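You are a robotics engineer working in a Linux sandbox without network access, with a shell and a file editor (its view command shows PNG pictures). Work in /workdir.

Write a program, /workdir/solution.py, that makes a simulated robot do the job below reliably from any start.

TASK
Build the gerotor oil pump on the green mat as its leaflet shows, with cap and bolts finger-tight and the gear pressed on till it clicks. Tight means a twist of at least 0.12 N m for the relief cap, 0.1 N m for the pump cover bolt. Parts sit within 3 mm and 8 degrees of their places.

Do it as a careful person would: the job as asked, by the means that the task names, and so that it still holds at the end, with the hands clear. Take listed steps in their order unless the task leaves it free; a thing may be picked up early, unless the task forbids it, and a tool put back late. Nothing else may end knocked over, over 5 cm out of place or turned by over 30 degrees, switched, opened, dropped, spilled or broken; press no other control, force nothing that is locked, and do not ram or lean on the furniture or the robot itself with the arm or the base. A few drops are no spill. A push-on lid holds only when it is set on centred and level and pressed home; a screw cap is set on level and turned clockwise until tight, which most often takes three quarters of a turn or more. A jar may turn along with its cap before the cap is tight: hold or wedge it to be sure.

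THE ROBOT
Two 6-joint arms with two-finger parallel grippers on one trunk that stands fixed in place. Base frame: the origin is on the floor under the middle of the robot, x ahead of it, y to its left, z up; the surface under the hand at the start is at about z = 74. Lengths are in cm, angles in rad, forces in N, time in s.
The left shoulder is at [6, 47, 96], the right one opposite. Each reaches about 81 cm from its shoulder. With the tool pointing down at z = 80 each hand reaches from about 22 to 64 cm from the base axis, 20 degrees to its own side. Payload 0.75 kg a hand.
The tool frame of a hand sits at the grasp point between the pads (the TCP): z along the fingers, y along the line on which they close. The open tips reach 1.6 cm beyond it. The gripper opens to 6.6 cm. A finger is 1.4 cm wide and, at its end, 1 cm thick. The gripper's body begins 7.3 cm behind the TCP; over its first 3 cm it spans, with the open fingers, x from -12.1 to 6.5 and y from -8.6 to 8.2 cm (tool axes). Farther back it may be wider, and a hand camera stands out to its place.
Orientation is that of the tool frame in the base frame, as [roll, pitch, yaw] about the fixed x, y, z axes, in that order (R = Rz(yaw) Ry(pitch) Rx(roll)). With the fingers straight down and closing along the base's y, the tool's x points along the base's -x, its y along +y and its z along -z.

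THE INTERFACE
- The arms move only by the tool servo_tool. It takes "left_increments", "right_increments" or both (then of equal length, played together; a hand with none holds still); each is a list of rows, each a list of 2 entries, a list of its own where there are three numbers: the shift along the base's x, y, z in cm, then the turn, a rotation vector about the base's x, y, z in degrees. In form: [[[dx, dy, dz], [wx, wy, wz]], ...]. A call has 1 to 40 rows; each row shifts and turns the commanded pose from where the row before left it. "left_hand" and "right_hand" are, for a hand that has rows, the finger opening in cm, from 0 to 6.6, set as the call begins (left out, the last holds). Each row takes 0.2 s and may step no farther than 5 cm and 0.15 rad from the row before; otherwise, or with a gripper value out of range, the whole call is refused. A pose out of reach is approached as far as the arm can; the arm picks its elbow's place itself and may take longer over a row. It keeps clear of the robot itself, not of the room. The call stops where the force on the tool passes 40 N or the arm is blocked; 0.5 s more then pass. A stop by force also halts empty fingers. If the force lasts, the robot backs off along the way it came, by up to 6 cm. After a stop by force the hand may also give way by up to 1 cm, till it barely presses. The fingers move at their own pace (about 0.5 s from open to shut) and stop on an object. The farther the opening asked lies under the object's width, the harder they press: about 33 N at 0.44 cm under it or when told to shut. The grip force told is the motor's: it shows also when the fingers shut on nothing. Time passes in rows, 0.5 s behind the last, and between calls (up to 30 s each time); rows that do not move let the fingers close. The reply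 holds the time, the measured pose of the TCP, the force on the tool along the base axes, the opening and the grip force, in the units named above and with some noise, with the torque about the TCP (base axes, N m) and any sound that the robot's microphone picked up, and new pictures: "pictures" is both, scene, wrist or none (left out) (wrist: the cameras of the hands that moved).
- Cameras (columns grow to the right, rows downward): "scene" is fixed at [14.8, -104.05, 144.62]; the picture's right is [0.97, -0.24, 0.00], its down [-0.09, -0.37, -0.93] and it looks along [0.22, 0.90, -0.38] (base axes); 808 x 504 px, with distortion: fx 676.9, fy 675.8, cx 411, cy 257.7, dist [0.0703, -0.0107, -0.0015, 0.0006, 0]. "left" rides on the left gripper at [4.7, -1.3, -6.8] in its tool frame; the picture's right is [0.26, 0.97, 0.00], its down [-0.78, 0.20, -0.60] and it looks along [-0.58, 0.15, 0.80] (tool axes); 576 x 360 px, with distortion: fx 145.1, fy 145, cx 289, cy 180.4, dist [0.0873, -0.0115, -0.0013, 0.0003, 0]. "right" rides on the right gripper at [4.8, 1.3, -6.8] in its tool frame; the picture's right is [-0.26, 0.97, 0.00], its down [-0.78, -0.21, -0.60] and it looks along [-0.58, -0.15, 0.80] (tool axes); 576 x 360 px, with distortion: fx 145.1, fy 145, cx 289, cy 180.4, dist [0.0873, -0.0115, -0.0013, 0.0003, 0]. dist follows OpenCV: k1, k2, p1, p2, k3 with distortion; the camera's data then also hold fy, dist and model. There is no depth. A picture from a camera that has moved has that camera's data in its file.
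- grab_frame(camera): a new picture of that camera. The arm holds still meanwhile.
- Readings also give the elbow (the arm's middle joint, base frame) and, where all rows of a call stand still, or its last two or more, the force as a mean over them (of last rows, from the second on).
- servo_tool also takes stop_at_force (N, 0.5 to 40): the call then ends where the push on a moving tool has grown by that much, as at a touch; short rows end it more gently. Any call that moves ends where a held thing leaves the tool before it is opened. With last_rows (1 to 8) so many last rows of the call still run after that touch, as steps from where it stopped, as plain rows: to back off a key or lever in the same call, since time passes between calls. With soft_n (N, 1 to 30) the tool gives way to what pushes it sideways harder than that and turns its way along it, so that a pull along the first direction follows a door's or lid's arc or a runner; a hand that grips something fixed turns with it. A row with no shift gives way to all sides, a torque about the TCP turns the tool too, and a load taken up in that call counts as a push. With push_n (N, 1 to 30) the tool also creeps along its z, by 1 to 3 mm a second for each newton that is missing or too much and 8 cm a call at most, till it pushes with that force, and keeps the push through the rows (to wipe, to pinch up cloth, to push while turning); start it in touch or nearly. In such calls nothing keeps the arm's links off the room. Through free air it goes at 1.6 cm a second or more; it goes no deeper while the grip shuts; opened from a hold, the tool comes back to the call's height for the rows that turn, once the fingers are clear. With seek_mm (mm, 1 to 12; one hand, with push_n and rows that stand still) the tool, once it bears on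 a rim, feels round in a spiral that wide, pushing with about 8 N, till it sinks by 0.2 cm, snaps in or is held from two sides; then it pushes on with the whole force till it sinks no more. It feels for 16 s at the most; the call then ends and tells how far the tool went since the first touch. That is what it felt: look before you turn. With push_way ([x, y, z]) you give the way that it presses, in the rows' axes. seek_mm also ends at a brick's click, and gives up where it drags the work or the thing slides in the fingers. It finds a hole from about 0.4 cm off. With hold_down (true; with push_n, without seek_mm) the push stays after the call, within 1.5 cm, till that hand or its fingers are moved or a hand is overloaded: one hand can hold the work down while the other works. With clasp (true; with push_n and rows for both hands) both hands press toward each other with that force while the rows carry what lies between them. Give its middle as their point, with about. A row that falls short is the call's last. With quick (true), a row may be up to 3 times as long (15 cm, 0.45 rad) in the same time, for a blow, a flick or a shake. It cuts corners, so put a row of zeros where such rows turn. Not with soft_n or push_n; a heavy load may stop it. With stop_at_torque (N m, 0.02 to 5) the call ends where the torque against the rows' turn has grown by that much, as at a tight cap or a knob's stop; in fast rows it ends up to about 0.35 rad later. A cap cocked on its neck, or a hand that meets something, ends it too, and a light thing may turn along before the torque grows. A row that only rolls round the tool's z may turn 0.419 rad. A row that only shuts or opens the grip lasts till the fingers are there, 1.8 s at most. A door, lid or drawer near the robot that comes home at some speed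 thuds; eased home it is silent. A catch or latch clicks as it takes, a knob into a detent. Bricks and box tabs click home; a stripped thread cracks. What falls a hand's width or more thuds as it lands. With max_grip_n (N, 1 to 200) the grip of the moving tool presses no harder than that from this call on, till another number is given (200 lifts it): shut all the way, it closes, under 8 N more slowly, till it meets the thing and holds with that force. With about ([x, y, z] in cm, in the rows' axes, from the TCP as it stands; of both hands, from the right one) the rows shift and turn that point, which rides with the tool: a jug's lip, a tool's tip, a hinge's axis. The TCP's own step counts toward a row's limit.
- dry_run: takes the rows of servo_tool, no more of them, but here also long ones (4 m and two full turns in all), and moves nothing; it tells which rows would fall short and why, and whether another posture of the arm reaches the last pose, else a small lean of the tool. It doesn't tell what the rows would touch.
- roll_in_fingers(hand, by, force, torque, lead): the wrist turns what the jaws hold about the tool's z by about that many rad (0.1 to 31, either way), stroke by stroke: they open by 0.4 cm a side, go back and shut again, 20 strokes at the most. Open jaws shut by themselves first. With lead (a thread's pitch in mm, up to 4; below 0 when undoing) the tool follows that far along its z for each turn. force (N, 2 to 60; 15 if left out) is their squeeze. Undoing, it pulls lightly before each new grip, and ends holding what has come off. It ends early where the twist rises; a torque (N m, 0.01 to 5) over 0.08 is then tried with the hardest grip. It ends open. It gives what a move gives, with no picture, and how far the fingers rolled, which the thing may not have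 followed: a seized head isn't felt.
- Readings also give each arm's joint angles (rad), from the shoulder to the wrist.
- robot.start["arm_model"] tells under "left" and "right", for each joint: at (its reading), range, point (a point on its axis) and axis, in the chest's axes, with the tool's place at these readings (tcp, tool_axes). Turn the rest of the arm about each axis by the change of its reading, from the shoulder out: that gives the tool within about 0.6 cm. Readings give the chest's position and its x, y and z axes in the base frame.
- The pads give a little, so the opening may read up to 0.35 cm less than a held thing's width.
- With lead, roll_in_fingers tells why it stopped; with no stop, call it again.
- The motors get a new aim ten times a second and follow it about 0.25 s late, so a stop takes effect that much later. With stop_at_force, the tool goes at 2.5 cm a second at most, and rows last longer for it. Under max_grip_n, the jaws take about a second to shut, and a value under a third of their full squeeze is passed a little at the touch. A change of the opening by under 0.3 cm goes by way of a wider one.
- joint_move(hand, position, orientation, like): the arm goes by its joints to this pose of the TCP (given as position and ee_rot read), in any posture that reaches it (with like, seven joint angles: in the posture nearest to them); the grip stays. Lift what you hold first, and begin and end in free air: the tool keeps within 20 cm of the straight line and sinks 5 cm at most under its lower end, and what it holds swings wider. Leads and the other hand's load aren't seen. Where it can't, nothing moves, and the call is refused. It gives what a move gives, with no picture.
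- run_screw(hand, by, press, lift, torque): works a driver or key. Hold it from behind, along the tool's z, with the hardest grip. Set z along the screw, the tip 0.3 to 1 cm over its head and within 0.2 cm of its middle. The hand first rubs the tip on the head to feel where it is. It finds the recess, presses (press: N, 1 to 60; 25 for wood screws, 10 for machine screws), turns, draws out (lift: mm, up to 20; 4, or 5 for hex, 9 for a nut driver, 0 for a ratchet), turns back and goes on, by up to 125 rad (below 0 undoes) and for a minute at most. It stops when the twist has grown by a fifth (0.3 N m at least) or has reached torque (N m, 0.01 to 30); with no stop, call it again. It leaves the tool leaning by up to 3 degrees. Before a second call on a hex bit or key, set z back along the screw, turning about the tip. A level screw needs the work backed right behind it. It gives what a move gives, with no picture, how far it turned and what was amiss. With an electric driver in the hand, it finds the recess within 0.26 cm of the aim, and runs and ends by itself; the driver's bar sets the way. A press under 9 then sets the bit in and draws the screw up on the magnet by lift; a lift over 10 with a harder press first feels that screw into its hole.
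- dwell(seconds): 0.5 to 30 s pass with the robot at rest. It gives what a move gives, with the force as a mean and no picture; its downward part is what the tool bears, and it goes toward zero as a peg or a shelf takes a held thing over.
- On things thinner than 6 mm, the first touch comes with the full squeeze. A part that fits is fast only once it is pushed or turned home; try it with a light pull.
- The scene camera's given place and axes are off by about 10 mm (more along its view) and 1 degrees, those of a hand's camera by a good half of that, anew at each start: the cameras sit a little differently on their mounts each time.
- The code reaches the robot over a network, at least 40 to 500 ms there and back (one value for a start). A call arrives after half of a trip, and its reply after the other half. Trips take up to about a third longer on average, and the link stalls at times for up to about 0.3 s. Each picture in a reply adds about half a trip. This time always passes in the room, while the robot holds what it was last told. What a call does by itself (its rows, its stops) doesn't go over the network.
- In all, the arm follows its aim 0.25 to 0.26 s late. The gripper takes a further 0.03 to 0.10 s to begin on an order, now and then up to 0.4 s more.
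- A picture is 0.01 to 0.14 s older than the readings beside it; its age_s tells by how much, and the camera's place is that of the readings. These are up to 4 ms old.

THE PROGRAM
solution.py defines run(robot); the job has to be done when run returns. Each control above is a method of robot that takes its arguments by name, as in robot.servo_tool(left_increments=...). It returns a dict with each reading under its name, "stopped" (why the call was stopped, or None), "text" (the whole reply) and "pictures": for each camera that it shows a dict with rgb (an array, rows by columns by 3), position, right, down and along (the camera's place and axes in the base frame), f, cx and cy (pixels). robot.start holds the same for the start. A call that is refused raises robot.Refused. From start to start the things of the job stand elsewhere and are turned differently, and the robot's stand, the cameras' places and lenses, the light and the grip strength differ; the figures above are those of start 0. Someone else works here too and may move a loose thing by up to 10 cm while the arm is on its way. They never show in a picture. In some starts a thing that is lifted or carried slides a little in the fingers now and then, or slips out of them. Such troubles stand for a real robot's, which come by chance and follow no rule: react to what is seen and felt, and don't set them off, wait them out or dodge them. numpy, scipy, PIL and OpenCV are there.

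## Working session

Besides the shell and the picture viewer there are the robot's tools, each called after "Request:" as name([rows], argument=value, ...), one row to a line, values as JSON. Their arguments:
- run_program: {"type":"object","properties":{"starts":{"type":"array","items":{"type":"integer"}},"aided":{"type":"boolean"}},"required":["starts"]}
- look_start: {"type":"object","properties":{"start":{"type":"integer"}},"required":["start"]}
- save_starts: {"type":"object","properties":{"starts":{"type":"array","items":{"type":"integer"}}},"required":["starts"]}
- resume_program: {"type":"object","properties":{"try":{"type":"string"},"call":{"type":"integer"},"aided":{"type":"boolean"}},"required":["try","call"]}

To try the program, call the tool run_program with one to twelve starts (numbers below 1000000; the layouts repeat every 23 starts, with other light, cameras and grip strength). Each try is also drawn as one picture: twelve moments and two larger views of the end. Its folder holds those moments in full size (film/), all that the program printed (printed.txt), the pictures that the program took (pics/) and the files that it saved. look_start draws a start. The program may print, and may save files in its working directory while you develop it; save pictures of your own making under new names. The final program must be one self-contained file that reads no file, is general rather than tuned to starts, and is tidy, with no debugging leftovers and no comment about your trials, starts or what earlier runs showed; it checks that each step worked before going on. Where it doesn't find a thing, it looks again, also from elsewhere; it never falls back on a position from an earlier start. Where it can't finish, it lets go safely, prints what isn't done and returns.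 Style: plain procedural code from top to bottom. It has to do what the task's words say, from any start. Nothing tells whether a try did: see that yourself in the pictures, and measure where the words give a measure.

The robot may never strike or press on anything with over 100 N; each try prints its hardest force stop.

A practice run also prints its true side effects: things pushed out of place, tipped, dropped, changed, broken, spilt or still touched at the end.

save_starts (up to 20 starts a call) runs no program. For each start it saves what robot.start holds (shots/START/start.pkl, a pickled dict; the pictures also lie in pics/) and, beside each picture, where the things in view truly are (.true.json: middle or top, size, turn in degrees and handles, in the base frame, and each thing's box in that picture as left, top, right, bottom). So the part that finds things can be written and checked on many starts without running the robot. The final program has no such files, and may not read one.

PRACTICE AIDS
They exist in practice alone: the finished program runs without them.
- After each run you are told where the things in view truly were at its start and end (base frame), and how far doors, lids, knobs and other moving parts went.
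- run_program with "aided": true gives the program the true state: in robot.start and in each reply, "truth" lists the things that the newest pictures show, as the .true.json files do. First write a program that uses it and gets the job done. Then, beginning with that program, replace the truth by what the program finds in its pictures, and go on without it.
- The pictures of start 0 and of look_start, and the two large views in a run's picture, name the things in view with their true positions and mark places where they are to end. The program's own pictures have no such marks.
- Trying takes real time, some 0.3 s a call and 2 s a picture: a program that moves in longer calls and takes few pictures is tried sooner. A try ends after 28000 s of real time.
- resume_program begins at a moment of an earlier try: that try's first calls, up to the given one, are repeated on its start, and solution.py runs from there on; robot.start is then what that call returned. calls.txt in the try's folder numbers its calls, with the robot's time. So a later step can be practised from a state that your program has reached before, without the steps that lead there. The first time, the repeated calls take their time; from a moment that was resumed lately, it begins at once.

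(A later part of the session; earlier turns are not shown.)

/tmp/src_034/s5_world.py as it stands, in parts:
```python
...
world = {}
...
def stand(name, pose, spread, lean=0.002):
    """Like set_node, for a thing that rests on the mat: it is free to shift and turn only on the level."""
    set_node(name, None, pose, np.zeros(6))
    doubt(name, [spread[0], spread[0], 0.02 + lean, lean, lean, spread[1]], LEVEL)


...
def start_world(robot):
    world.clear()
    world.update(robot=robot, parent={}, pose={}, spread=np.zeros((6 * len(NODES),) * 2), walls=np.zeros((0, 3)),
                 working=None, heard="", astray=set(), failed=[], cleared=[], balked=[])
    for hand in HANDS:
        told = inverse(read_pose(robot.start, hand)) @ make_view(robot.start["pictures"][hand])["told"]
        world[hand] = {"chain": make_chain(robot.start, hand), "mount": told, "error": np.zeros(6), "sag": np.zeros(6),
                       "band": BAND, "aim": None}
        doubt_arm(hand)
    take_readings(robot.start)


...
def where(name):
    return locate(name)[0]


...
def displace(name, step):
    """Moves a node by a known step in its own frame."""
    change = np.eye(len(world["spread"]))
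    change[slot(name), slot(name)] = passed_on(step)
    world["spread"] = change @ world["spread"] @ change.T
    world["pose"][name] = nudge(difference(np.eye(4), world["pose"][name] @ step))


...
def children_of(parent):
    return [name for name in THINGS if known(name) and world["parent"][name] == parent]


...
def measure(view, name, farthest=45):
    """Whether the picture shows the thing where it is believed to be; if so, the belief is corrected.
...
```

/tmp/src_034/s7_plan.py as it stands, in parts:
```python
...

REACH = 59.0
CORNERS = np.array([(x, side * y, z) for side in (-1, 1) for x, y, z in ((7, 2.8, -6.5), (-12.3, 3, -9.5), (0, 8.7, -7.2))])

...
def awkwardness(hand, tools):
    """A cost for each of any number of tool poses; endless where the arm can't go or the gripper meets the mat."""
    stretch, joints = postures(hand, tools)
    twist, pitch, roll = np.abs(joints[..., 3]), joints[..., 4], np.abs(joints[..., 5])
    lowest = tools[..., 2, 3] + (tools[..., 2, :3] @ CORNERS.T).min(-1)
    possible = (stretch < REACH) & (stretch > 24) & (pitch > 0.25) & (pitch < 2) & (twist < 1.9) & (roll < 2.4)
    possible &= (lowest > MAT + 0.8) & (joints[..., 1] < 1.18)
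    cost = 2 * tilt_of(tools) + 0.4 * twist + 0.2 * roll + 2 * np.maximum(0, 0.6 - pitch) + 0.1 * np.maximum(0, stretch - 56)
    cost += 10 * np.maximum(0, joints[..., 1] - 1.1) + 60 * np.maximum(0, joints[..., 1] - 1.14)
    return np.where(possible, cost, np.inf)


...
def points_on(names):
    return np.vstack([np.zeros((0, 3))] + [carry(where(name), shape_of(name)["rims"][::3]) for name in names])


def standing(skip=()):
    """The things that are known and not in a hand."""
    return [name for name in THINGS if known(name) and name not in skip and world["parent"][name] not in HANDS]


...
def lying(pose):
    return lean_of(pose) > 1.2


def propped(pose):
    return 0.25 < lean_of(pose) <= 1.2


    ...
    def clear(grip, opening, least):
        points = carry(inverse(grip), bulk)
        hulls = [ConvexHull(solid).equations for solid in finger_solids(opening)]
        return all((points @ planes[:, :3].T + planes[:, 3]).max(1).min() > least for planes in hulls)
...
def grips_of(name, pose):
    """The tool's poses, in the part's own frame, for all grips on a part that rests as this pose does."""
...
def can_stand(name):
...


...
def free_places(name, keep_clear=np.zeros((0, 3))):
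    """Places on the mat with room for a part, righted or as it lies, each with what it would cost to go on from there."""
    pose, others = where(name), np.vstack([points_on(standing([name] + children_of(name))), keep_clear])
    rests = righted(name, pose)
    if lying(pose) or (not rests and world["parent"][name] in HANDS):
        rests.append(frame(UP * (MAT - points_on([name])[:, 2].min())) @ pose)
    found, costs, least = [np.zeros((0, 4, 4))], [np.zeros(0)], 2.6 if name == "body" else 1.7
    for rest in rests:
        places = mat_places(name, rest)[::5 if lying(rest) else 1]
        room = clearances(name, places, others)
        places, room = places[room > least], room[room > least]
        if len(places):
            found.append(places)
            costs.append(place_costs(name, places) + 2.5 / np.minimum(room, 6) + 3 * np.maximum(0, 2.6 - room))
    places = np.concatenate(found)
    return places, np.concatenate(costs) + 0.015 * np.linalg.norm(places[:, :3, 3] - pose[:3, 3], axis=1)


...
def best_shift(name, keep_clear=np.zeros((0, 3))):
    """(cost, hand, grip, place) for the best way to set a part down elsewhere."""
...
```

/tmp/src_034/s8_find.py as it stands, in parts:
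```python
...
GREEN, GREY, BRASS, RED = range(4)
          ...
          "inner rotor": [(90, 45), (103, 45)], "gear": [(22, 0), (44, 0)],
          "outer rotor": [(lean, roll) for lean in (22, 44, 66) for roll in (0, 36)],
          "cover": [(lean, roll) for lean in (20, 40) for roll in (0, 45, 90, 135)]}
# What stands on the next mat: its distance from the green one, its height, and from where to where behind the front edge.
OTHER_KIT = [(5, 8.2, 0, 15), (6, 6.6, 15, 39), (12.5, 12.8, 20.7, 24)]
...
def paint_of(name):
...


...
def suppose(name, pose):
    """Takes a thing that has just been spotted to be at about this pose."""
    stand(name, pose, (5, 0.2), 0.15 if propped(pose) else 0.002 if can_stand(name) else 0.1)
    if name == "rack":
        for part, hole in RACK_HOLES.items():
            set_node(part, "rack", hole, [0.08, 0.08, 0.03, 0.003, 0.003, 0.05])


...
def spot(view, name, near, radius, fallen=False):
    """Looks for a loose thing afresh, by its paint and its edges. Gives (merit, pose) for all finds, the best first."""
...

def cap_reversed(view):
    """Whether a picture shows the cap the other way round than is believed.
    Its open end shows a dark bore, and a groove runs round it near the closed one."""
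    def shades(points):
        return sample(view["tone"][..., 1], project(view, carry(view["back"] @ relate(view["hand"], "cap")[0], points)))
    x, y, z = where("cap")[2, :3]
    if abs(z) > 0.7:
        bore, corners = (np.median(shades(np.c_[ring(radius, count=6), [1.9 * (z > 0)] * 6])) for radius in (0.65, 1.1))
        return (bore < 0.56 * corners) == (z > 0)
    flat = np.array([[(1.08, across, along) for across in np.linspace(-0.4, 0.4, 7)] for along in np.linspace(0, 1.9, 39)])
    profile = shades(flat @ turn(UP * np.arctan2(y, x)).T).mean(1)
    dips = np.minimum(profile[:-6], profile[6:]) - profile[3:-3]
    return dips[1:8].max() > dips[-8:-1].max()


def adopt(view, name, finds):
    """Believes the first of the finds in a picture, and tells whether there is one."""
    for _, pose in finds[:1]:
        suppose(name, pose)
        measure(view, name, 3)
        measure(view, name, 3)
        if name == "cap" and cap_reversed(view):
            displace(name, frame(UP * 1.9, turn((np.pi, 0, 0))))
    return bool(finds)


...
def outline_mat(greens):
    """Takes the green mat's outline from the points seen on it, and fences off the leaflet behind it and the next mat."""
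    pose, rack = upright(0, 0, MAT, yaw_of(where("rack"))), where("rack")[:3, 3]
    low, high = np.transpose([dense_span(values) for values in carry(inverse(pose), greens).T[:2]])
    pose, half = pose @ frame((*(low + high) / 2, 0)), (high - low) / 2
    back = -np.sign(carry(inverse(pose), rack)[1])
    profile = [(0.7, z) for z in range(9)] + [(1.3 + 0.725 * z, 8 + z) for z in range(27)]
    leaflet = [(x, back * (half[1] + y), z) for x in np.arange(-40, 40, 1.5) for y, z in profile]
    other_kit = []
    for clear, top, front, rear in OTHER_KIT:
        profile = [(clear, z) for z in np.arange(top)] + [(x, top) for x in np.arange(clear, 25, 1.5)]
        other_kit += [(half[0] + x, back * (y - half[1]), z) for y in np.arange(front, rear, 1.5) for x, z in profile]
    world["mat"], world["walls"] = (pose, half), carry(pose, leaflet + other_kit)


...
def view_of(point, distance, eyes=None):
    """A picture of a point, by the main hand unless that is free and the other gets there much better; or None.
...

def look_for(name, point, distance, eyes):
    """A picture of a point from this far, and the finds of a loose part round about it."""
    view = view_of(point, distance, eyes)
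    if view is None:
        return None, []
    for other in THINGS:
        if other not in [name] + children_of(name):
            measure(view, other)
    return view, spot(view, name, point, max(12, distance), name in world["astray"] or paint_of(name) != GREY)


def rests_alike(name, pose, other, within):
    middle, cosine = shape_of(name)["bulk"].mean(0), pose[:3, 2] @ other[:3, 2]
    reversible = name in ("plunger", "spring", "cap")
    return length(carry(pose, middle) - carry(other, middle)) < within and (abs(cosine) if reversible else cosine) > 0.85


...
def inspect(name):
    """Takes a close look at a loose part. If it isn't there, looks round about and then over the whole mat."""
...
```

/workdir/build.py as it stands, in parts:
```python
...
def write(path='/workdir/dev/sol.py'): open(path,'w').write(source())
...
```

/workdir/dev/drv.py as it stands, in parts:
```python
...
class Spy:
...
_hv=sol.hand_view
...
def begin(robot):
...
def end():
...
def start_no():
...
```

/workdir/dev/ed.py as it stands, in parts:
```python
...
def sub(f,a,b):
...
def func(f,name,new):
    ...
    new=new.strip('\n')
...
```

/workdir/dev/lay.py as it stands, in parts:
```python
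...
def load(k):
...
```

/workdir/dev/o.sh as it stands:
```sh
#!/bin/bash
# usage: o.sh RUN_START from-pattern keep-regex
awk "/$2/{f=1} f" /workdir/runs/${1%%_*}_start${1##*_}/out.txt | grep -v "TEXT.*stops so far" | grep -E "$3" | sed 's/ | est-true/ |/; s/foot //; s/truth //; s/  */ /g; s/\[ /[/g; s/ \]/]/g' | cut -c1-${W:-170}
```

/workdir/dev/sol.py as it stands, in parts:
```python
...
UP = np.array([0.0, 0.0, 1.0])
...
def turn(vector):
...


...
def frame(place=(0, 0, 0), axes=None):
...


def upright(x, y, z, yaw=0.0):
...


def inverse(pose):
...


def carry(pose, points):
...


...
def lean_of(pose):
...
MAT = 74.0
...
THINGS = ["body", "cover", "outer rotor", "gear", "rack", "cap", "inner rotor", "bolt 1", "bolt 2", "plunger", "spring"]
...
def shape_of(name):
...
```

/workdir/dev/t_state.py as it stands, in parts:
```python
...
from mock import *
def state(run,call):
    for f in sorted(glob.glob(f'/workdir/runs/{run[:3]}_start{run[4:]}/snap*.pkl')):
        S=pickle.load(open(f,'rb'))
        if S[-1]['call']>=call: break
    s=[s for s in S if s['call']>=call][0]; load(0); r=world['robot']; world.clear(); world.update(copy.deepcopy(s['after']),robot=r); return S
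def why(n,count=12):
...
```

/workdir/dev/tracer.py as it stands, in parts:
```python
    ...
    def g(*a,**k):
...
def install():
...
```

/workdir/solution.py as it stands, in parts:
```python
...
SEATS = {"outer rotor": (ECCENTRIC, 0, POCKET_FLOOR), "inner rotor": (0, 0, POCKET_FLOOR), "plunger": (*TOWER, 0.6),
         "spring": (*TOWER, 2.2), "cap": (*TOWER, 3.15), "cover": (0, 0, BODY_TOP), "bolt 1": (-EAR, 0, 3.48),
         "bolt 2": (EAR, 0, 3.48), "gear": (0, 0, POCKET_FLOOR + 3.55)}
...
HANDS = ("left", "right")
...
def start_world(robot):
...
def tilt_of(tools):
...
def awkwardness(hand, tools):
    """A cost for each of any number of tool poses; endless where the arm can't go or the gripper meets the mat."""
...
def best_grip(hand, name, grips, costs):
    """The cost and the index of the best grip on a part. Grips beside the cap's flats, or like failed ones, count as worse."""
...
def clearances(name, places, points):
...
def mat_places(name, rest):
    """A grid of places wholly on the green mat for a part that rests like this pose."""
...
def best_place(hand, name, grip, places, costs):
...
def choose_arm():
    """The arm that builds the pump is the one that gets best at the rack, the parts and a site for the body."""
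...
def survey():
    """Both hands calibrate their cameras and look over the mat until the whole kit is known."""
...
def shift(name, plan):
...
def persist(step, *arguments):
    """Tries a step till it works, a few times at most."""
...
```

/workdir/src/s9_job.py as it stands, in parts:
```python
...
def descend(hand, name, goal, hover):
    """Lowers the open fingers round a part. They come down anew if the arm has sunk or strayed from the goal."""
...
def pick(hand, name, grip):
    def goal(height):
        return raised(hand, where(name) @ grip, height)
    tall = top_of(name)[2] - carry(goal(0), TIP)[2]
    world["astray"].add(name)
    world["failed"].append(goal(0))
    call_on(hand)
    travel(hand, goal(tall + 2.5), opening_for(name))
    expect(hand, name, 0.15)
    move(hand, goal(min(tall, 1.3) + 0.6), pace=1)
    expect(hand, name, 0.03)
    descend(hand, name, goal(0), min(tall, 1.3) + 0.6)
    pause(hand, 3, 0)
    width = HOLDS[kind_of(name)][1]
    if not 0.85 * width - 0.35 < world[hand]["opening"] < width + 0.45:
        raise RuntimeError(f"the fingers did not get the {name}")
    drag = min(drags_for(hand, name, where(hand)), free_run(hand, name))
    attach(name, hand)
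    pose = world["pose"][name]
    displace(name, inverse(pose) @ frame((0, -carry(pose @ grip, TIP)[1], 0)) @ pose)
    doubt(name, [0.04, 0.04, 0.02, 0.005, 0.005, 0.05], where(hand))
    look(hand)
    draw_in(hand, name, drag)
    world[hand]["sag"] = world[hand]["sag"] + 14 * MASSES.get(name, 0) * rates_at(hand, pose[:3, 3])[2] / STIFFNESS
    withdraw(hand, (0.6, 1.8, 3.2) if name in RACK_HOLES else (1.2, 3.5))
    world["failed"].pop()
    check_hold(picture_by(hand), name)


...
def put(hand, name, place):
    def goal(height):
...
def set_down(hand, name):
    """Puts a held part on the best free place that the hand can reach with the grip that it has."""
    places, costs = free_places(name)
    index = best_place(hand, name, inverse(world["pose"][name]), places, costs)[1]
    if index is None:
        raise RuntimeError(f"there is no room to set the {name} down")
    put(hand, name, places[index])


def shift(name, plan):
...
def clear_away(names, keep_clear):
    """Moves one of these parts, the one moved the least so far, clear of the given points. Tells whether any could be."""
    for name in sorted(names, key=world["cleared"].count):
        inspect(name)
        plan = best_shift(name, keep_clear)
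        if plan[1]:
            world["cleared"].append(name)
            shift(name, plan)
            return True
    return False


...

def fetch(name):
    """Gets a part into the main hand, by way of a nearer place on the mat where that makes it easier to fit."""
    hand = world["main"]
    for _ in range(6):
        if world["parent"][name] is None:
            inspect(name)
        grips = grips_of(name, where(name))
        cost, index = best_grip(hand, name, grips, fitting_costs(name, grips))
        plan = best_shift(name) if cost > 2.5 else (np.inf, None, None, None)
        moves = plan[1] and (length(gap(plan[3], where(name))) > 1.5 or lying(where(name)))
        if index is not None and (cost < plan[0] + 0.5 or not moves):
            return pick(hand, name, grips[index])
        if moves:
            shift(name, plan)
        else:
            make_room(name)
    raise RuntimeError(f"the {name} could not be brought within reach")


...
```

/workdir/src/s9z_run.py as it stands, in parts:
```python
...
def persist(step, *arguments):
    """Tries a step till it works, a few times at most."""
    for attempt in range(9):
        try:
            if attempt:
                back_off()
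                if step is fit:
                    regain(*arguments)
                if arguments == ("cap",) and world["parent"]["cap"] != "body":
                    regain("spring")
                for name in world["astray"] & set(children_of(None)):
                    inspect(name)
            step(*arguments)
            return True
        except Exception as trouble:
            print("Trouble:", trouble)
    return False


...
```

```bash
cd /workdir/dev; export OMP_NUM_THREADS=1 OPENBLAS_NUM_THREADS=1; python3 - <<'EOF'
from ed import *
sub('s7_plan.py','REACH = 59.0\n','REACH, TRUNK = 59.0, 15.0\n')
sub('s7_plan.py','''endless where the arm can't go or the gripper meets the mat."""''','''endless where the arm can't go or the gripper meets mat or trunk."""''')
sub('s7_plan.py','''    lowest = tools[..., 2, 3] + (tools[..., 2, :3] @ CORNERS.T).min(-1)
''','''    rearmost, lowest = (tools[..., axis, 3] + (tools[..., axis, :3] @ CORNERS.T).min(-1) for axis in (0, 2))
''')
sub('s7_plan.py','possible &= (lowest > MAT + 0.8) & (joints','possible &= (lowest > MAT + 0.8) & (rearmost > TRUNK) & (joints')
sub('s7_plan.py','''    return np.where(possible, cost, np.inf)''','''    return np.where(possible, cost + np.maximum(0, TRUNK + 3.5 - rearmost), np.inf)''')
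sub('s7_plan.py','''np.vstack([points_on(standing([name] + children_of(name))), keep_clear])''','''np.vstack([points_on(standing([name] + children_of(name))), keep_clear, *world["barred"]])''')
sub('s5_world.py','''astray=set(), failed=[], cleared=[], balked=[])''','''astray=set(), handled=set(), failed=[], barred=[], cleared=[], balked=[])''')
sub('s9_job.py','''    put(hand, name, places[index])

''','''    world["barred"].append(places[index, :3, 3])
    put(hand, name, places[index])
    world["barred"].pop()

''')
sub('s9_job.py','''    descend(hand, name, goal(0), min(tall, 1.3) + 0.6)
''','''    world["handled"].add(name)
    descend(hand, name, goal(0), min(tall, 1.3) + 0.6)
''')
sub('s8_find.py','[(0.7, z) for z in range(9)] + [(1.3 + 0.725 * z','[(1.5, z) for z in range(9)] + [(2 + 0.725 * z')
sub('s8_find.py','for lean in (22, 44, 66) for roll in (0, 36)]','for lean in (22, 44, 66, 90) for roll in (0, 36)]')
sub('s8_find.py','''# What stands on the next mat''','''REVERSIBLE = ("plunger", "spring", "outer rotor")
# What stands on the next mat''')
sub('s8_find.py','''    stand(name, pose, (5, 0.2), 0.15 if propped(pose) else 0.002 if can_stand(name) else 0.1)''','''    steady = can_stand(name) and not (lying(pose) and paint_of(name) == GREY)
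    stand(name, pose, (5, 0.2), 0.15 if propped(pose) else 0.002 if steady else 0.1)''')
sub('s8_find.py','''    reversible = name in ("plunger", "spring", "cap")
''','''    reversible = name in (*REVERSIBLE, "cap")
''')
sub('s8_find.py','''displace(name, frame(UP * 1.9, turn((np.pi, 0, 0))))''','''displace(name, end_for_end(name))''')
sub('s8_find.py','''def cap_reversed(view):''','''def end_for_end(name):
    return frame(UP * shape_of(name)["bounds"][1, 2], turn((np.pi, 0, 0)))


def cap_reversed(view):''')
func('s8_find.py','look_for','''def look_for(name, point, distance, eyes):
    """A picture of a point from this far, and the finds of a loose part round about it.
    From the side a small part looks much the same standing and lying, but one that hasn't been touched is likelier to stand."""
    view = view_of(point, distance, eyes)
    if view is None:
        return None, []
    for other in THINGS:
        if other not in [name] + children_of(name):
            measure(view, other)
    finds = spot(view, name, point, max(12, distance), name in world["astray"] or paint_of(name) != GREY)
    return view, [find for find in finds if name in world["handled"] or not lying(find[1])] or finds
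''')
sub('s9_job.py','''def fetch(name):''','''def construe(name):
    """A part with like ends that lies on its side is taken to point whichever way makes it the easier to get at.
    A plunger that can't be got at either way may well be standing after all."""
    pose, costs = where(name), []
    standing_up = inverse(pose) @ upright(*carry(pose, end_for_end(name)[:3, 3] / 2)[:2], MAT)
    steps = [np.eye(4), end_for_end(name)] + [standing_up] * (name == "plunger")
    for step, handicap in zip(steps, (0, 0, 100)):
        displace(name, step)
        costs.append(best_shift(name)[0] + handicap)
        displace(name, inverse(step))
    displace(name, steps[np.argmin(costs)])


def fetch(name):''')
sub('s9_job.py','''            inspect(name)
        grips = grips_of(name, where(name))
''','''            inspect(name)
        if name in REVERSIBLE and lying(where(name)):
            construe(name)
        grips = grips_of(name, where(name))
''')
sub('s9z_run.py','for attempt in range(9):','for attempt in range(12):')
s=open('t_state.py').read().replace("robot=r); return S","robot=r); world.setdefault('barred',[]); world.setdefault('handled',set()); rewall(); return S")
s=s.replace("def state(","def rewall():\n    P,h=world['mat']; outline_mat(carry(P,[(x*(h[0]-.01),y*(h[1]-.01),0) for x in np.linspace(-1,1,200) for y in np.linspace(-1,1,200)]))\ndef state(")
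open('t_state.py','w').write(s)
EOF
cd ..; python3 build.py; python3 dev/lint.py | grep -v "in top"; cd dev; cat > t_edge.py <<'EOF'
import drv
from drv import *
import glob
S=[s for f in sorted(glob.glob('/workdir/runs/035_start1024/snap*.pkl'))[1:2] for s in pickle.load(open(f,'rb')) if 199<s['call']<300]
for s in S[int(sys.argv[1])::2][:8]:
    world.clear(); world.update(copy.deepcopy(s['world']),handled={'outer rotor'},barred=[]); p=dict(s['picture']); p['rgb']=cv2.imdecode(p['rgb'],1)
    v=drv._hv(s['hand'],p); t=time.time()
    for o in THINGS:
        if o!='outer rotor': measure(v,o)
    F=spot(v,'outer rotor',np.array([44,-20,74.]),20,True); n='outer rotor'
    txt=' '.join('%.2f%s t%.0f y%.0f'%(m,carry(P,UP*.7).round(1),np.degrees(lean_of(P)),np.degrees(np.arctan2(P[1,2],P[0,2]))) for m,P in F[:3])
    if adopt(v,n,F): P=where(n); txt+=' => %s t%.0f y%.0f'%(carry(P,UP*.7).round(1),np.degrees(lean_of(P)),np.degrees(np.arctan2(P[1,2],P[0,2])))
    print(s['call'],txt,'%.1fs'%(time.time()-t))
EOF
python3 t_edge.py 0 > /tmp/a.txt & python3 t_edge.py 1; wait; cat /tmp/a.txt; python3 - <<'EOF'
from t_state import *
state('035_1026',234); print([shape_of(n)['bounds'][:,2] for n in (*REVERSIBLE,'cap')]); construe('plunger'); why('plunger',6)
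EOF
```

```text
unused set()
lines 2319 long []
207 0.61[ 44.  -23.6  76.7] t90 y60 0.60[ 44.  -23.4  76.7] t90 y60 0.58[ 44.  -23.4  76.7] t90 y-120 => [ 43.7 -23.4  76.9] t88 y61 1.2s
215 0.70[ 43.8 -23.   76.7] t90 y60 0.68[ 43.8 -23.   76.7] t90 y60 0.67[ 43.6 -23.   76.7] t90 y45 => [ 43.7 -23.3  76.7] t90 y60 1.8s
223 0.71[ 43.8 -23.4  76.7] t90 y60 0.70[ 43.8 -23.4  76.7] t90 y-120 0.70[ 43.8 -23.4  76.7] t90 y-120 => [ 43.6 -23.3  76.8] t89 y62 1.3s
231 0.67[ 43.8 -23.   76.7] t90 y60 0.64[ 43.8 -23.   76.7] t90 y60 0.62[ 44.  -23.2  76.7] t90 y75 => [ 43.7 -23.3  76.8] t90 y61 1.3s
238 0.61[ 44.4 -24.   76.7] t90 y60 0.60[ 44.4 -24.   76.7] t90 y-120 0.60[ 44.4 -24.   76.7] t90 y-120 => [ 43.7 -23.4  76.8] t90 y59 1.0s
253 0.60[ 44.  -24.   76.7] t90 y60 0.60[ 44.  -24.   76.7] t90 y-120 0.59[ 44.  -24.   76.7] t90 y-120 => [ 43.7 -23.5  76.7] t89 y61 1.4s
264 0.62[ 43.8 -23.2  76.7] t90 y-120 0.61[ 43.8 -23.   76.7] t90 y60 0.59[ 43.8 -23.2  76.7] t90 y60 => [ 43.7 -23.3  76.8] t90 y-119 1.4s
272 0.69[ 43.8 -23.4  76.7] t90 y60 0.69[ 43.8 -23.4  76.7] t90 y-120 0.68[ 43.6 -23.2  76.7] t90 y-120 => [ 43.6 -23.3  76.8] t89 y61 0.9s
203 0.63[ 43.4 -23.2  76.7] t90 y-120 0.58[ 43.4 -23.2  76.7] t90 y-120 => [ 43.7 -23.4  77. ] t91 y-119 1.3s
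211 0.74[ 43.6 -23.2  76.7] t90 y-120 0.73[ 43.6 -23.2  76.7] t90 y-120 0.73[ 43.6 -23.2  76.7] t90 y60 => [ 43.8 -23.4  76.8] t91 y-118 1.0s
219 0.63[ 44.  -24.2  76.7] t90 y60 0.61[ 44.  -24.2  76.7] t90 y45 0.59[ 44.  -24.2  76.7] t90 y-120 => [ 43.7 -23.4  76.7] t90 y61 1.3s
227 0.70[ 43.6 -23.2  76.7] t90 y60 0.70[ 43.6 -23.2  76.7] t90 y60 0.68[ 43.8 -23.4  76.7] t90 y-120 => [ 43.7 -23.4  76.9] t89 y61 0.9s
235 0.61[ 44.6 -23.2  76.7] t90 y60 0.59[ 44.6 -23.2  76.7] t90 y60 => [ 43.7 -23.3  76.8] t90 y61 1.2s
245  0.4s
260 0.65[ 43.6 -23.2  76.7] t90 y60 0.64[ 43.6 -23.2  76.7] t90 y60 0.63[ 43.6 -23.2  76.7] t90 y-120 => [ 43.6 -23.3  76.9] t89 y61 1.0s
268 0.66[ 43.8 -23.2  76.7] t90 y60 0.66[ 43.8 -23.2  76.7] t90 y60 0.65[ 43.8 -23.2  76.7] t90 y-120 => [ 43.7 -23.3  76.7] t90 y61 1.1s
[array([0.  , 1.55]), array([0.  , 2.35]), array([0. , 1.4]), array([0. , 1.9])]
plunger at [66.9 17.4 74. ] axis [ 0. -0.  1.] in rack frame [20.5 32.5] main left
    left dist 67.7 21 46/12,leaf1:0.9 40/12,leaf2:0.6 46/-0,leaf2:0.4 40/-0,leaf8:0.3 46/-12,leaf3:0.0 33/-0,leaf3:0.0
    right dist 88.7 none
   plan 6.269220909131837 left (array([37.49, 10.86, 74.  ]), np.float64(0.0), np.float64(39.53408786402679))
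```

```bash
cd /workdir/dev; export OMP_NUM_THREADS=1 OPENBLAS_NUM_THREADS=1
(MOVE=1 Q=1 timeout 200 python3 mock.py 23:69 > /tmp/m1.txt 2>&1 &) ; Q=1 timeout 200 python3 mock.py 0:23 106 107 129 130 152 153 1000:1012 > /tmp/m2.txt 2>&1; python3 - <<'EOF'
from t_state import *
state('035_1027',203); p=best_shift('plunger'); print(p[0],p[1],p[3][:3,3],np.degrees(tilt_of(p[3]@p[2])))
EOF
sleep 15; cut -c1-220 /tmp/m1.txt /tmp/m2.txt
cat > p_stage.py <<'EOF'
from tracer import *
import tracer
def stage(n,rest,spots=None):
    """sets a part down in a given attitude"""
    sol.inspect(n); g=grips_of(n,where(n)); places=mat_places(n,rest) if spots is None else spots
    room=clearances(n,places,points_on(standing([n]))); places=places[room>(3.5 if spots is None else 0)]; best=(np.inf,)
    for h in HANDS:
        on=np.array([awkwardness(h,places@x).min() for x in g])
        for _ in range(25):
            c,i=best_grip(h,n,g,on)
            if i is None: break
            r,j=best_place(h,n,g[i],places,np.zeros(len(places)))
            if j is not None and c+r-on[i]<best[0]: best=(c+r-on[i],h,g[i],places[j])
            on[i]=np.inf
    print('STAGE',best[0]); sol.shift(n,best); stand(n,upright(*where(n)[:2,3]+(2,-2),MAT),(1,.2)); world['astray'].add(n); print('STAGED')
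def job(robot):
    k=start_no()%23; start_world(robot); sol.survey()
    if k==14:
        sol.choose_arm(); stage('plunger',None,np.array([where('rack')@upright(20.4,32.2,0,y) for y in np.arange(30)*np.pi/15])); world['handled'].clear()
        sol.persist(sol.fetch,'plunger'); return
    sol.persist(sol.place_body)
    if k==15:
        for n in list(SEATS)[:3]: sol.persist(sol.fit,n)
        return
    stage('outer rotor',frame(UP*(MAT+2.76),turn((0,np.pi/2,0)))); sol.persist(sol.fit,'outer rotor')
def go(robot):
    begin(robot); install()
    try: job(Spy(robot))
    except Exception: traceback.print_exc(file=sys.stdout)
    finally: end()
EOF
cd ..; printf "import sys; sys.path.insert(0,'/workdir/dev')\nimport p_stage as T\ndef run(robot): T.go(robot)\n" > solution.py
```

```text
3.96194186772973 right [30.  15.7 74. ] 26.929016371148702
```

```bash
cd /workdir; cat solution.py | head -30; cat dev/p_stage.py | head -120; ls runs | tail -20
```

```text
import sys; sys.path.insert(0,'/workdir/dev')
import p_stage as T
def run(robot): T.go(robot)
from tracer import *
import tracer
def stage(n,rest,spots=None):
    """sets a part down in a given attitude"""
    sol.inspect(n); g=grips_of(n,where(n)); places=mat_places(n,rest) if spots is None else spots
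    room=clearances(n,places,points_on(standing([n]))); places=places[room>(3.5 if spots is None else 0)]; best=(np.inf,)
    for h in HANDS:
        on=np.array([awkwardness(h,places@x).min() for x in g])
        for _ in range(25):
            c,i=best_grip(h,n,g,on)
            if i is None: break
            r,j=best_place(h,n,g[i],places,np.zeros(len(places)))
            if j is not None and c+r-on[i]<best[0]: best=(c+r-on[i],h,g[i],places[j])
            on[i]=np.inf
    print('STAGE',best[0]); sol.shift(n,best); stand(n,upright(*where(n)[:2,3]+(2,-2),MAT),(1,.2)); world['astray'].add(n); print('STAGED')
def job(robot):
    k=start_no()%23; start_world(robot); sol.survey()
    if k==14:
        sol.choose_arm(); stage('plunger',None,np.array([where('rack')@upright(20.4,32.2,0,y) for y in np.arange(30)*np.pi/15])); world['handled'].clear()
        sol.persist(sol.fetch,'plunger'); return
    sol.persist(sol.place_body)
    if k==15:
        for n in list(SEATS)[:3]: sol.persist(sol.fit,n)
        return
    stage('outer rotor',frame(UP*(MAT+2.76),turn((0,np.pi/2,0)))); sol.persist(sol.fit,'outer rotor')
def go(robot):
    begin(robot); install()
    try: job(Spy(robot))
    except Exception: traceback.print_exc(file=sys.stdout)
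    finally: end()
034_start1017
034_start1018
034_start1019
034_start1020
034_start1021
034_start1022
034_start1033
035_start1023
035_start1024
035_start1025
035_start1026
035_start1027
035_start1028
035_start1029
035_start1030
035_start1031
035_start1032
035_start1034
035_start1056
036_start15
```

Request:
run_program(starts=[12,2,14,1027], aided=true)

```text
start 12: the program ran to its end; ended at 158 s after 92 calls; force stops 0; side effects: none; picture: runs/037_start12/film.png
truly, at the start (base frame, cm): pump body middle [46.5, -16.1, 76.0], turned -79.0 degrees; outer rotor middle [41.7, -1.8, 74.7], turned -163.0 degrees; inner rotor with shaft middle [32.5, 0.1, 78.2], turned -65.0 degrees; pump cover middle [55.4, -0.1, 75.0], turned -22.0 degrees; brass relief plunger middle [63.7, -11.7, 74.8], turned -17.0 degrees; red relief spring middle [32.5, -19.5, 76.1], turned -90.0 degrees; pump cover bolt middle [32.5, -8.0, 75.8], turned -90.0 degrees; pump cover bolt middle [32.5, -13.5, 75.8], turned -90.0 degrees; relief cap middle [47.2, -26.4, 74.9], turned 2.0 degrees; drive gear middle [61.9, -20.1, 74.9], turned -52.0 degrees; fuel injector middle [37.8, -42.2, 78.3], turned -90.0 degrees; fuel injector middle [37.8, -47.2, 78.3], turned -90.0 degrees; injector grommet middle [31.0, -41.8, 74.7], turned -90.0 degrees; fuel injector middle [37.8, -52.2, 78.3], turned -90.0 degrees; injector grommet middle [31.0, -46.8, 74.7], turned -90.0 degrees; fuel injector middle [37.8, -57.2, 78.3], turned -90.0 degrees
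truly, at the end (base frame, cm): pump body middle [44.7, -17.6, 76.0], turned -121.0 degrees; outer rotor middle [38.5, -6.3, 74.7], turned -161.0 degrees; inner rotor with shaft middle [32.5, 0.1, 78.2], turned -65.0 degrees; pump cover middle [55.4, -0.1, 75.0], turned -22.0 degrees; brass relief plunger middle [63.7, -11.7, 74.8], turned -17.0 degrees; red relief spring middle [32.5, -19.5, 76.1], turned -90.0 degrees; pump cover bolt middle [32.5, -8.0, 75.8], turned -90.0 degrees; pump cover bolt middle [32.5, -13.5, 75.8], turned -90.0 degrees; relief cap middle [47.2, -26.4, 74.9], turned 2.0 degrees; drive gear middle [61.9, -20.1, 74.9], turned -52.0 degrees; fuel injector middle [37.8, -42.2, 78.3], turned -90.0 degrees; injector grommet middle [31.0, -41.8, 74.7], turned -90.0 degrees; oil pump leaflet middle [77.9, -13.4, 95.3], turned -89.0 degrees; injector grommet middle [31.0, -46.8, 74.7], turned -90.0 degrees

start 2: the program ran to its end; ended at 196 s after 121 calls; force stops 0; side effects: none; picture: runs/037_start2/film.png
truly, at the start (base frame, cm): pump body middle [42.2, -2.8, 76.0], turned 175.0 degrees; outer rotor middle [50.7, 9.5, 74.7], turned -153.0 degrees; inner rotor with shaft middle [32.5, 15.1, 78.2], turned -65.0 degrees; pump cover middle [62.2, 13.5, 75.0], turned 102.0 degrees; brass relief plunger middle [52.3, 0.3, 74.8], turned -43.0 degrees; red relief spring middle [32.5, -4.4, 76.1], turned -90.0 degrees; pump cover bolt middle [32.5, 7.1, 75.8], turned -90.0 degrees; pump cover bolt middle [32.5, 1.6, 75.8], turned -90.0 degrees; relief cap middle [27.3, -8.9, 74.9], turned 59.0 degrees; drive gear middle [55.3, -13.4, 74.9], turned 33.0 degrees; fuel injector middle [37.8, -27.2, 78.3], turned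 -90.0 degrees; injector grommet middle [31.0, -26.7, 74.7], turned -90.0 degrees; fuel injector middle [37.8, -32.2, 78.3], turned -90.0 degrees; injector grommet middle [31.0, -31.7, 74.7], turned -90.0 degrees; fuel injector middle [37.8, -37.2, 78.3], turned -90.0 degrees; injector grommet middle [31.0, -36.7, 74.7], turned -90.0 degrees
truly, at the end (base frame, cm): pump body middle [43.1, 13.2, 76.0], turned 64.0 degrees; outer rotor middle [53.9, 7.4, 74.7], turned -144.0 degrees; inner rotor with shaft middle [32.5, 15.1, 78.2], turned -65.0 degrees; pump cover middle [62.2, 13.5, 75.0], turned 102.0 degrees; brass relief plunger middle [52.3, 0.3, 74.8], turned -43.0 degrees; pump cover bolt middle [32.5, 7.1, 75.8], turned -90.0 degrees; pump cover bolt middle [32.5, 1.6, 75.8], turned -90.0 degrees; relief cap middle [27.3, -8.9, 74.9], turned 59.0 degrees; drive gear middle [55.3, -13.4, 74.9], turned 33.0 degrees; oil pump leaflet middle [77.6, 1.2, 95.3], turned -89.0 degrees; fuel injector middle [37.8, -32.2, 78.3], turned -90.0 degrees; fuel injector middle [37.8, -37.2, 78.3], turned -90.0 degrees; fuel injector middle [37.8, -27.2, 78.3], turned -90.0 degrees; fuel injector middle [37.8, -42.2, 78.3], turned -90.0 degrees; injector grommet middle [31.0, -31.7, 74.7], turned -90.0 degrees; injector grommet middle [31.0, -36.7, 74.7], turned -90.0 degrees

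start 14: the program ran to its end; ended at 137 s after 103 calls; force stops 0; side effects: op plunger is still touched; picture: runs/037_start14/film.png
truly, at the start (base frame, cm): pump body middle [51.2, 8.3, 76.0], turned -63.0 degrees; outer rotor middle [36.7, 17.4, 74.7], turned 114.0 degrees; inner rotor with shaft middle [30.0, 8.9, 78.2], turned -20.0 degrees; pump cover middle [45.0, 24.0, 75.0], turned -40.0 degrees; brass relief plunger middle [61.4, 15.4, 74.8], turned 137.0 degrees; red relief spring middle [43.8, -4.9, 76.1], turned -45.0 degrees; pump cover bolt middle [35.7, 3.2, 75.8], turned -45.0 degrees; pump cover bolt middle [39.6, -0.7, 75.8], turned -45.0 degrees; relief cap middle [58.9, -8.1, 74.9], turned 150.0 degrees; drive gear middle [59.6, 24.0, 74.9], turned 178.0 degrees; oil pump leaflet middle [73.0, 30.2, 95.3], turned -44.0 degrees; injector grommet middle [58.5, -21.7, 74.7], turned -45.0 degrees; fuel injector middle [63.6, -17.3, 78.3], turned -45.0 degrees; injector grommet middle [62.0, -25.3, 74.7], turned -45.0 degrees; fuel injector middle [67.2, -20.9, 78.3], turned -45.0 degrees
truly, at the end (base frame, cm): pump body middle [51.2, 8.3, 76.0], turned -63.0 degrees; outer rotor middle [36.7, 17.4, 74.7], turned 114.0 degrees; inner rotor with shaft middle [30.0, 8.9, 78.2], turned -20.0 degrees; pump cover middle [45.0, 24.0, 75.0], turned -40.0 degrees; brass relief plunger middle [66.9, 17.2, 78.1], turned 142.0 degrees; red relief spring middle [43.8, -4.9, 76.1], turned -45.0 degrees; pump cover bolt middle [35.7, 3.2, 75.8], turned -45.0 degrees; pump cover bolt middle [39.6, -0.7, 75.8], turned -45.0 degrees; relief cap middle [58.9, -8.1, 74.9], turned 150.0 degrees; drive gear middle [59.6,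 24.0, 74.9], turned 178.0 degrees; oil pump leaflet middle [73.0, 30.2, 95.3], turned -44.0 degrees; fuel injector middle [63.6, -17.3, 78.3], turned -45.0 degrees; fuel injector middle [67.2, -20.9, 78.3], turned -45.0 degrees; injector grommet middle [58.5, -21.7, 74.7], turned -45.0 degrees; fuel rail middle [91.2, -14.5, 77.8], turned -45.0 degrees; fuel injector middle [70.7, -24.4, 78.3], turned -45.0 degrees

start 1027: the program ran to its end; ended at 422 s after 329 calls; force stops 0; side effects: none; picture: runs/037_start1027/film.png
truly, at the start (base frame, cm): pump body middle [57.2, 7.9, 76.0], turned -38.0 degrees; outer rotor middle [42.1, 11.8, 74.7], turned 27.0 degrees; inner rotor with shaft middle [30.0, 8.9, 78.2], turned -20.0 degrees; pump cover middle [45.9, 25.3, 75.0], turned -154.0 degrees; brass relief plunger middle [54.6, -2.4, 74.8], turned 103.0 degrees; red relief spring middle [43.8, -4.9, 76.1], turned -45.0 degrees; pump cover bolt middle [35.7, 3.2, 75.8], turned -45.0 degrees; pump cover bolt middle [39.6, -0.7, 75.8], turned -45.0 degrees; relief cap middle [59.6, 22.0, 74.9], turned 2.0 degrees; drive gear middle [48.6, 0.5, 74.9], turned -53.0 degrees; fuel injector middle [63.6, -17.3, 78.3], turned -45.0 degrees; injector grommet middle [58.5, -21.7, 74.7], turned -45.0 degrees; injector grommet middle [62.0, -25.3, 74.7], turned -45.0 degrees; fuel injector middle [67.2, -20.9, 78.3], turned -45.0 degrees; oil pump leaflet middle [72.4, 30.2, 95.3], turned -46.0 degrees; injector grommet middle [65.6, -28.8, 74.7], turned -45.0 degrees
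truly, at the end (base frame, cm): pump body middle [43.3, 19.9, 76.0], turned -136.0 degrees; outer rotor middle [42.3, 20.5, 76.1], turned 84.0 degrees; inner rotor with shaft middle [42.6, 20.6, 77.6], turned -40.0 degrees; pump cover middle [54.9, 22.3, 75.0], turned 105.0 degrees; brass relief plunger middle [46.6, 16.5, 75.4], turned 130.0 degrees; red relief spring middle [43.8, -4.9, 76.1], turned -45.0 degrees; pump cover bolt middle [35.7, 3.2, 75.8], turned -45.0 degrees; pump cover bolt middle [39.6, -0.7, 75.8], turned -45.0 degrees; relief cap middle [34.3, 17.9, 74.9], turned -135.0 degrees; drive gear middle [48.6, 0.5, 74.9], turned -53.0 degrees; oil pump leaflet middle [72.4, 30.2, 95.3], turned -46.0 degrees; fuel injector middle [63.6, -17.3, 78.3], turned -45.0 degrees; injector grommet middle [58.5, -21.7, 74.7], turned -45.0 degrees; fuel injector middle [67.2, -20.9, 78.3], turned -45.0 degrees
```

```bash
cd /workdir; for s in 12 2 14 1027; do echo "=== $s"; W=200 dev/o.sh 037_$s "STAGE" "^#|Trouble|STAGE|Error|File" | head -40; done; tail -20 runs/037_start12/out.txt | cut -c1-250
```

```text
=== 12
STAGE inf
 File "/workdir/dev/p_stage.py", line 28, in go
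 File "/workdir/dev/p_stage.py", line 25, in job
 File "/workdir/dev/p_stage.py", line 15, in stage
 print('STAGE',best[0]); sol.shift(n,best); stand(n,upright(*where(n)[:2,3]+(2,-2),MAT),(1,.2)); world['astray'].add(n); print('STAGED')
 File "/workdir/dev/sol.py", line 1864, in shift
ValueError: not enough values to unpack (expected 4, got 1)
=== 2
STAGE inf
 File "/workdir/dev/p_stage.py", line 28, in go
 File "/workdir/dev/p_stage.py", line 25, in job
 File "/workdir/dev/p_stage.py", line 15, in stage
 print('STAGE',best[0]); sol.shift(n,best); stand(n,upright(*where(n)[:2,3]+(2,-2),MAT),(1,.2)); world['astray'].add(n); print('STAGED')
 File "/workdir/dev/sol.py", line 1864, in shift
ValueError: not enough values to unpack (expected 4, got 1)
=== 14
STAGE 6.468829163632675
# pick left plunger [-0.7 -0.2 2.5]t40 @36
# put left plunger [66.8 17.4 74.]t0 @55
STAGED
# inspect plunger @75
# pick left plunger [-0.7 -0.2 2.5]t40 @84
=== 1027
   spot outer rotor 0.76[38.7 -6.1 74. ]t0
  pic 17 call 92 right body:0.80/442/0 cover:0.83/96/1 gear:0.74/141/0 rack:0.72/263/4 inner rotor:0.61/146/0 bolt 1:0.74/51/0
   spot outer rotor 0.75[38.7 -6.2 74. ]t0
   truth outer rotor [38.5, -6.3, 74.7] yaw -161.0 tilt 0 foot [74.0, 75.4] | est-true [0.12 0.03 0.01] yaw -144.5 lean 0.0 
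STAGE inf
Traceback (most recent call last):
  File "/workdir/dev/p_stage.py", line 28, in go
    try: job(Spy(robot))
         ~~~^^^^^^^^^^^^
  File "/workdir/dev/p_stage.py", line 25, in job
    stage('outer rotor',frame(UP*(MAT+2.76),turn((0,np.pi/2,0)))); sol.persist(sol.fit,'outer rotor')
    ~~~~~^^^^^^^^^^^^^^^^^^^^^^^^^^^^^^^^^^^^^^^^^^^^^^^^^^^^^^^^
  File "/workdir/dev/p_stage.py", line 15, in stage
    print('STAGE',best[0]); sol.shift(n,best); stand(n,upright(*where(n)[:2,3]+(2,-2),MAT),(1,.2)); world['astray'].add(n); print('STAGED')
                            ~~~~~~~~~^^^^^^^^
  File "/workdir/dev/sol.py", line 1864, in shift
    _, hand, grip, place = plan
    ^^^^^^^^^^^^^^^^^^^^
ValueError: not enough values to unpack (expected 4, got 1)
calls 92 pics 18 real 152 cpu 16 sim 158.0
```

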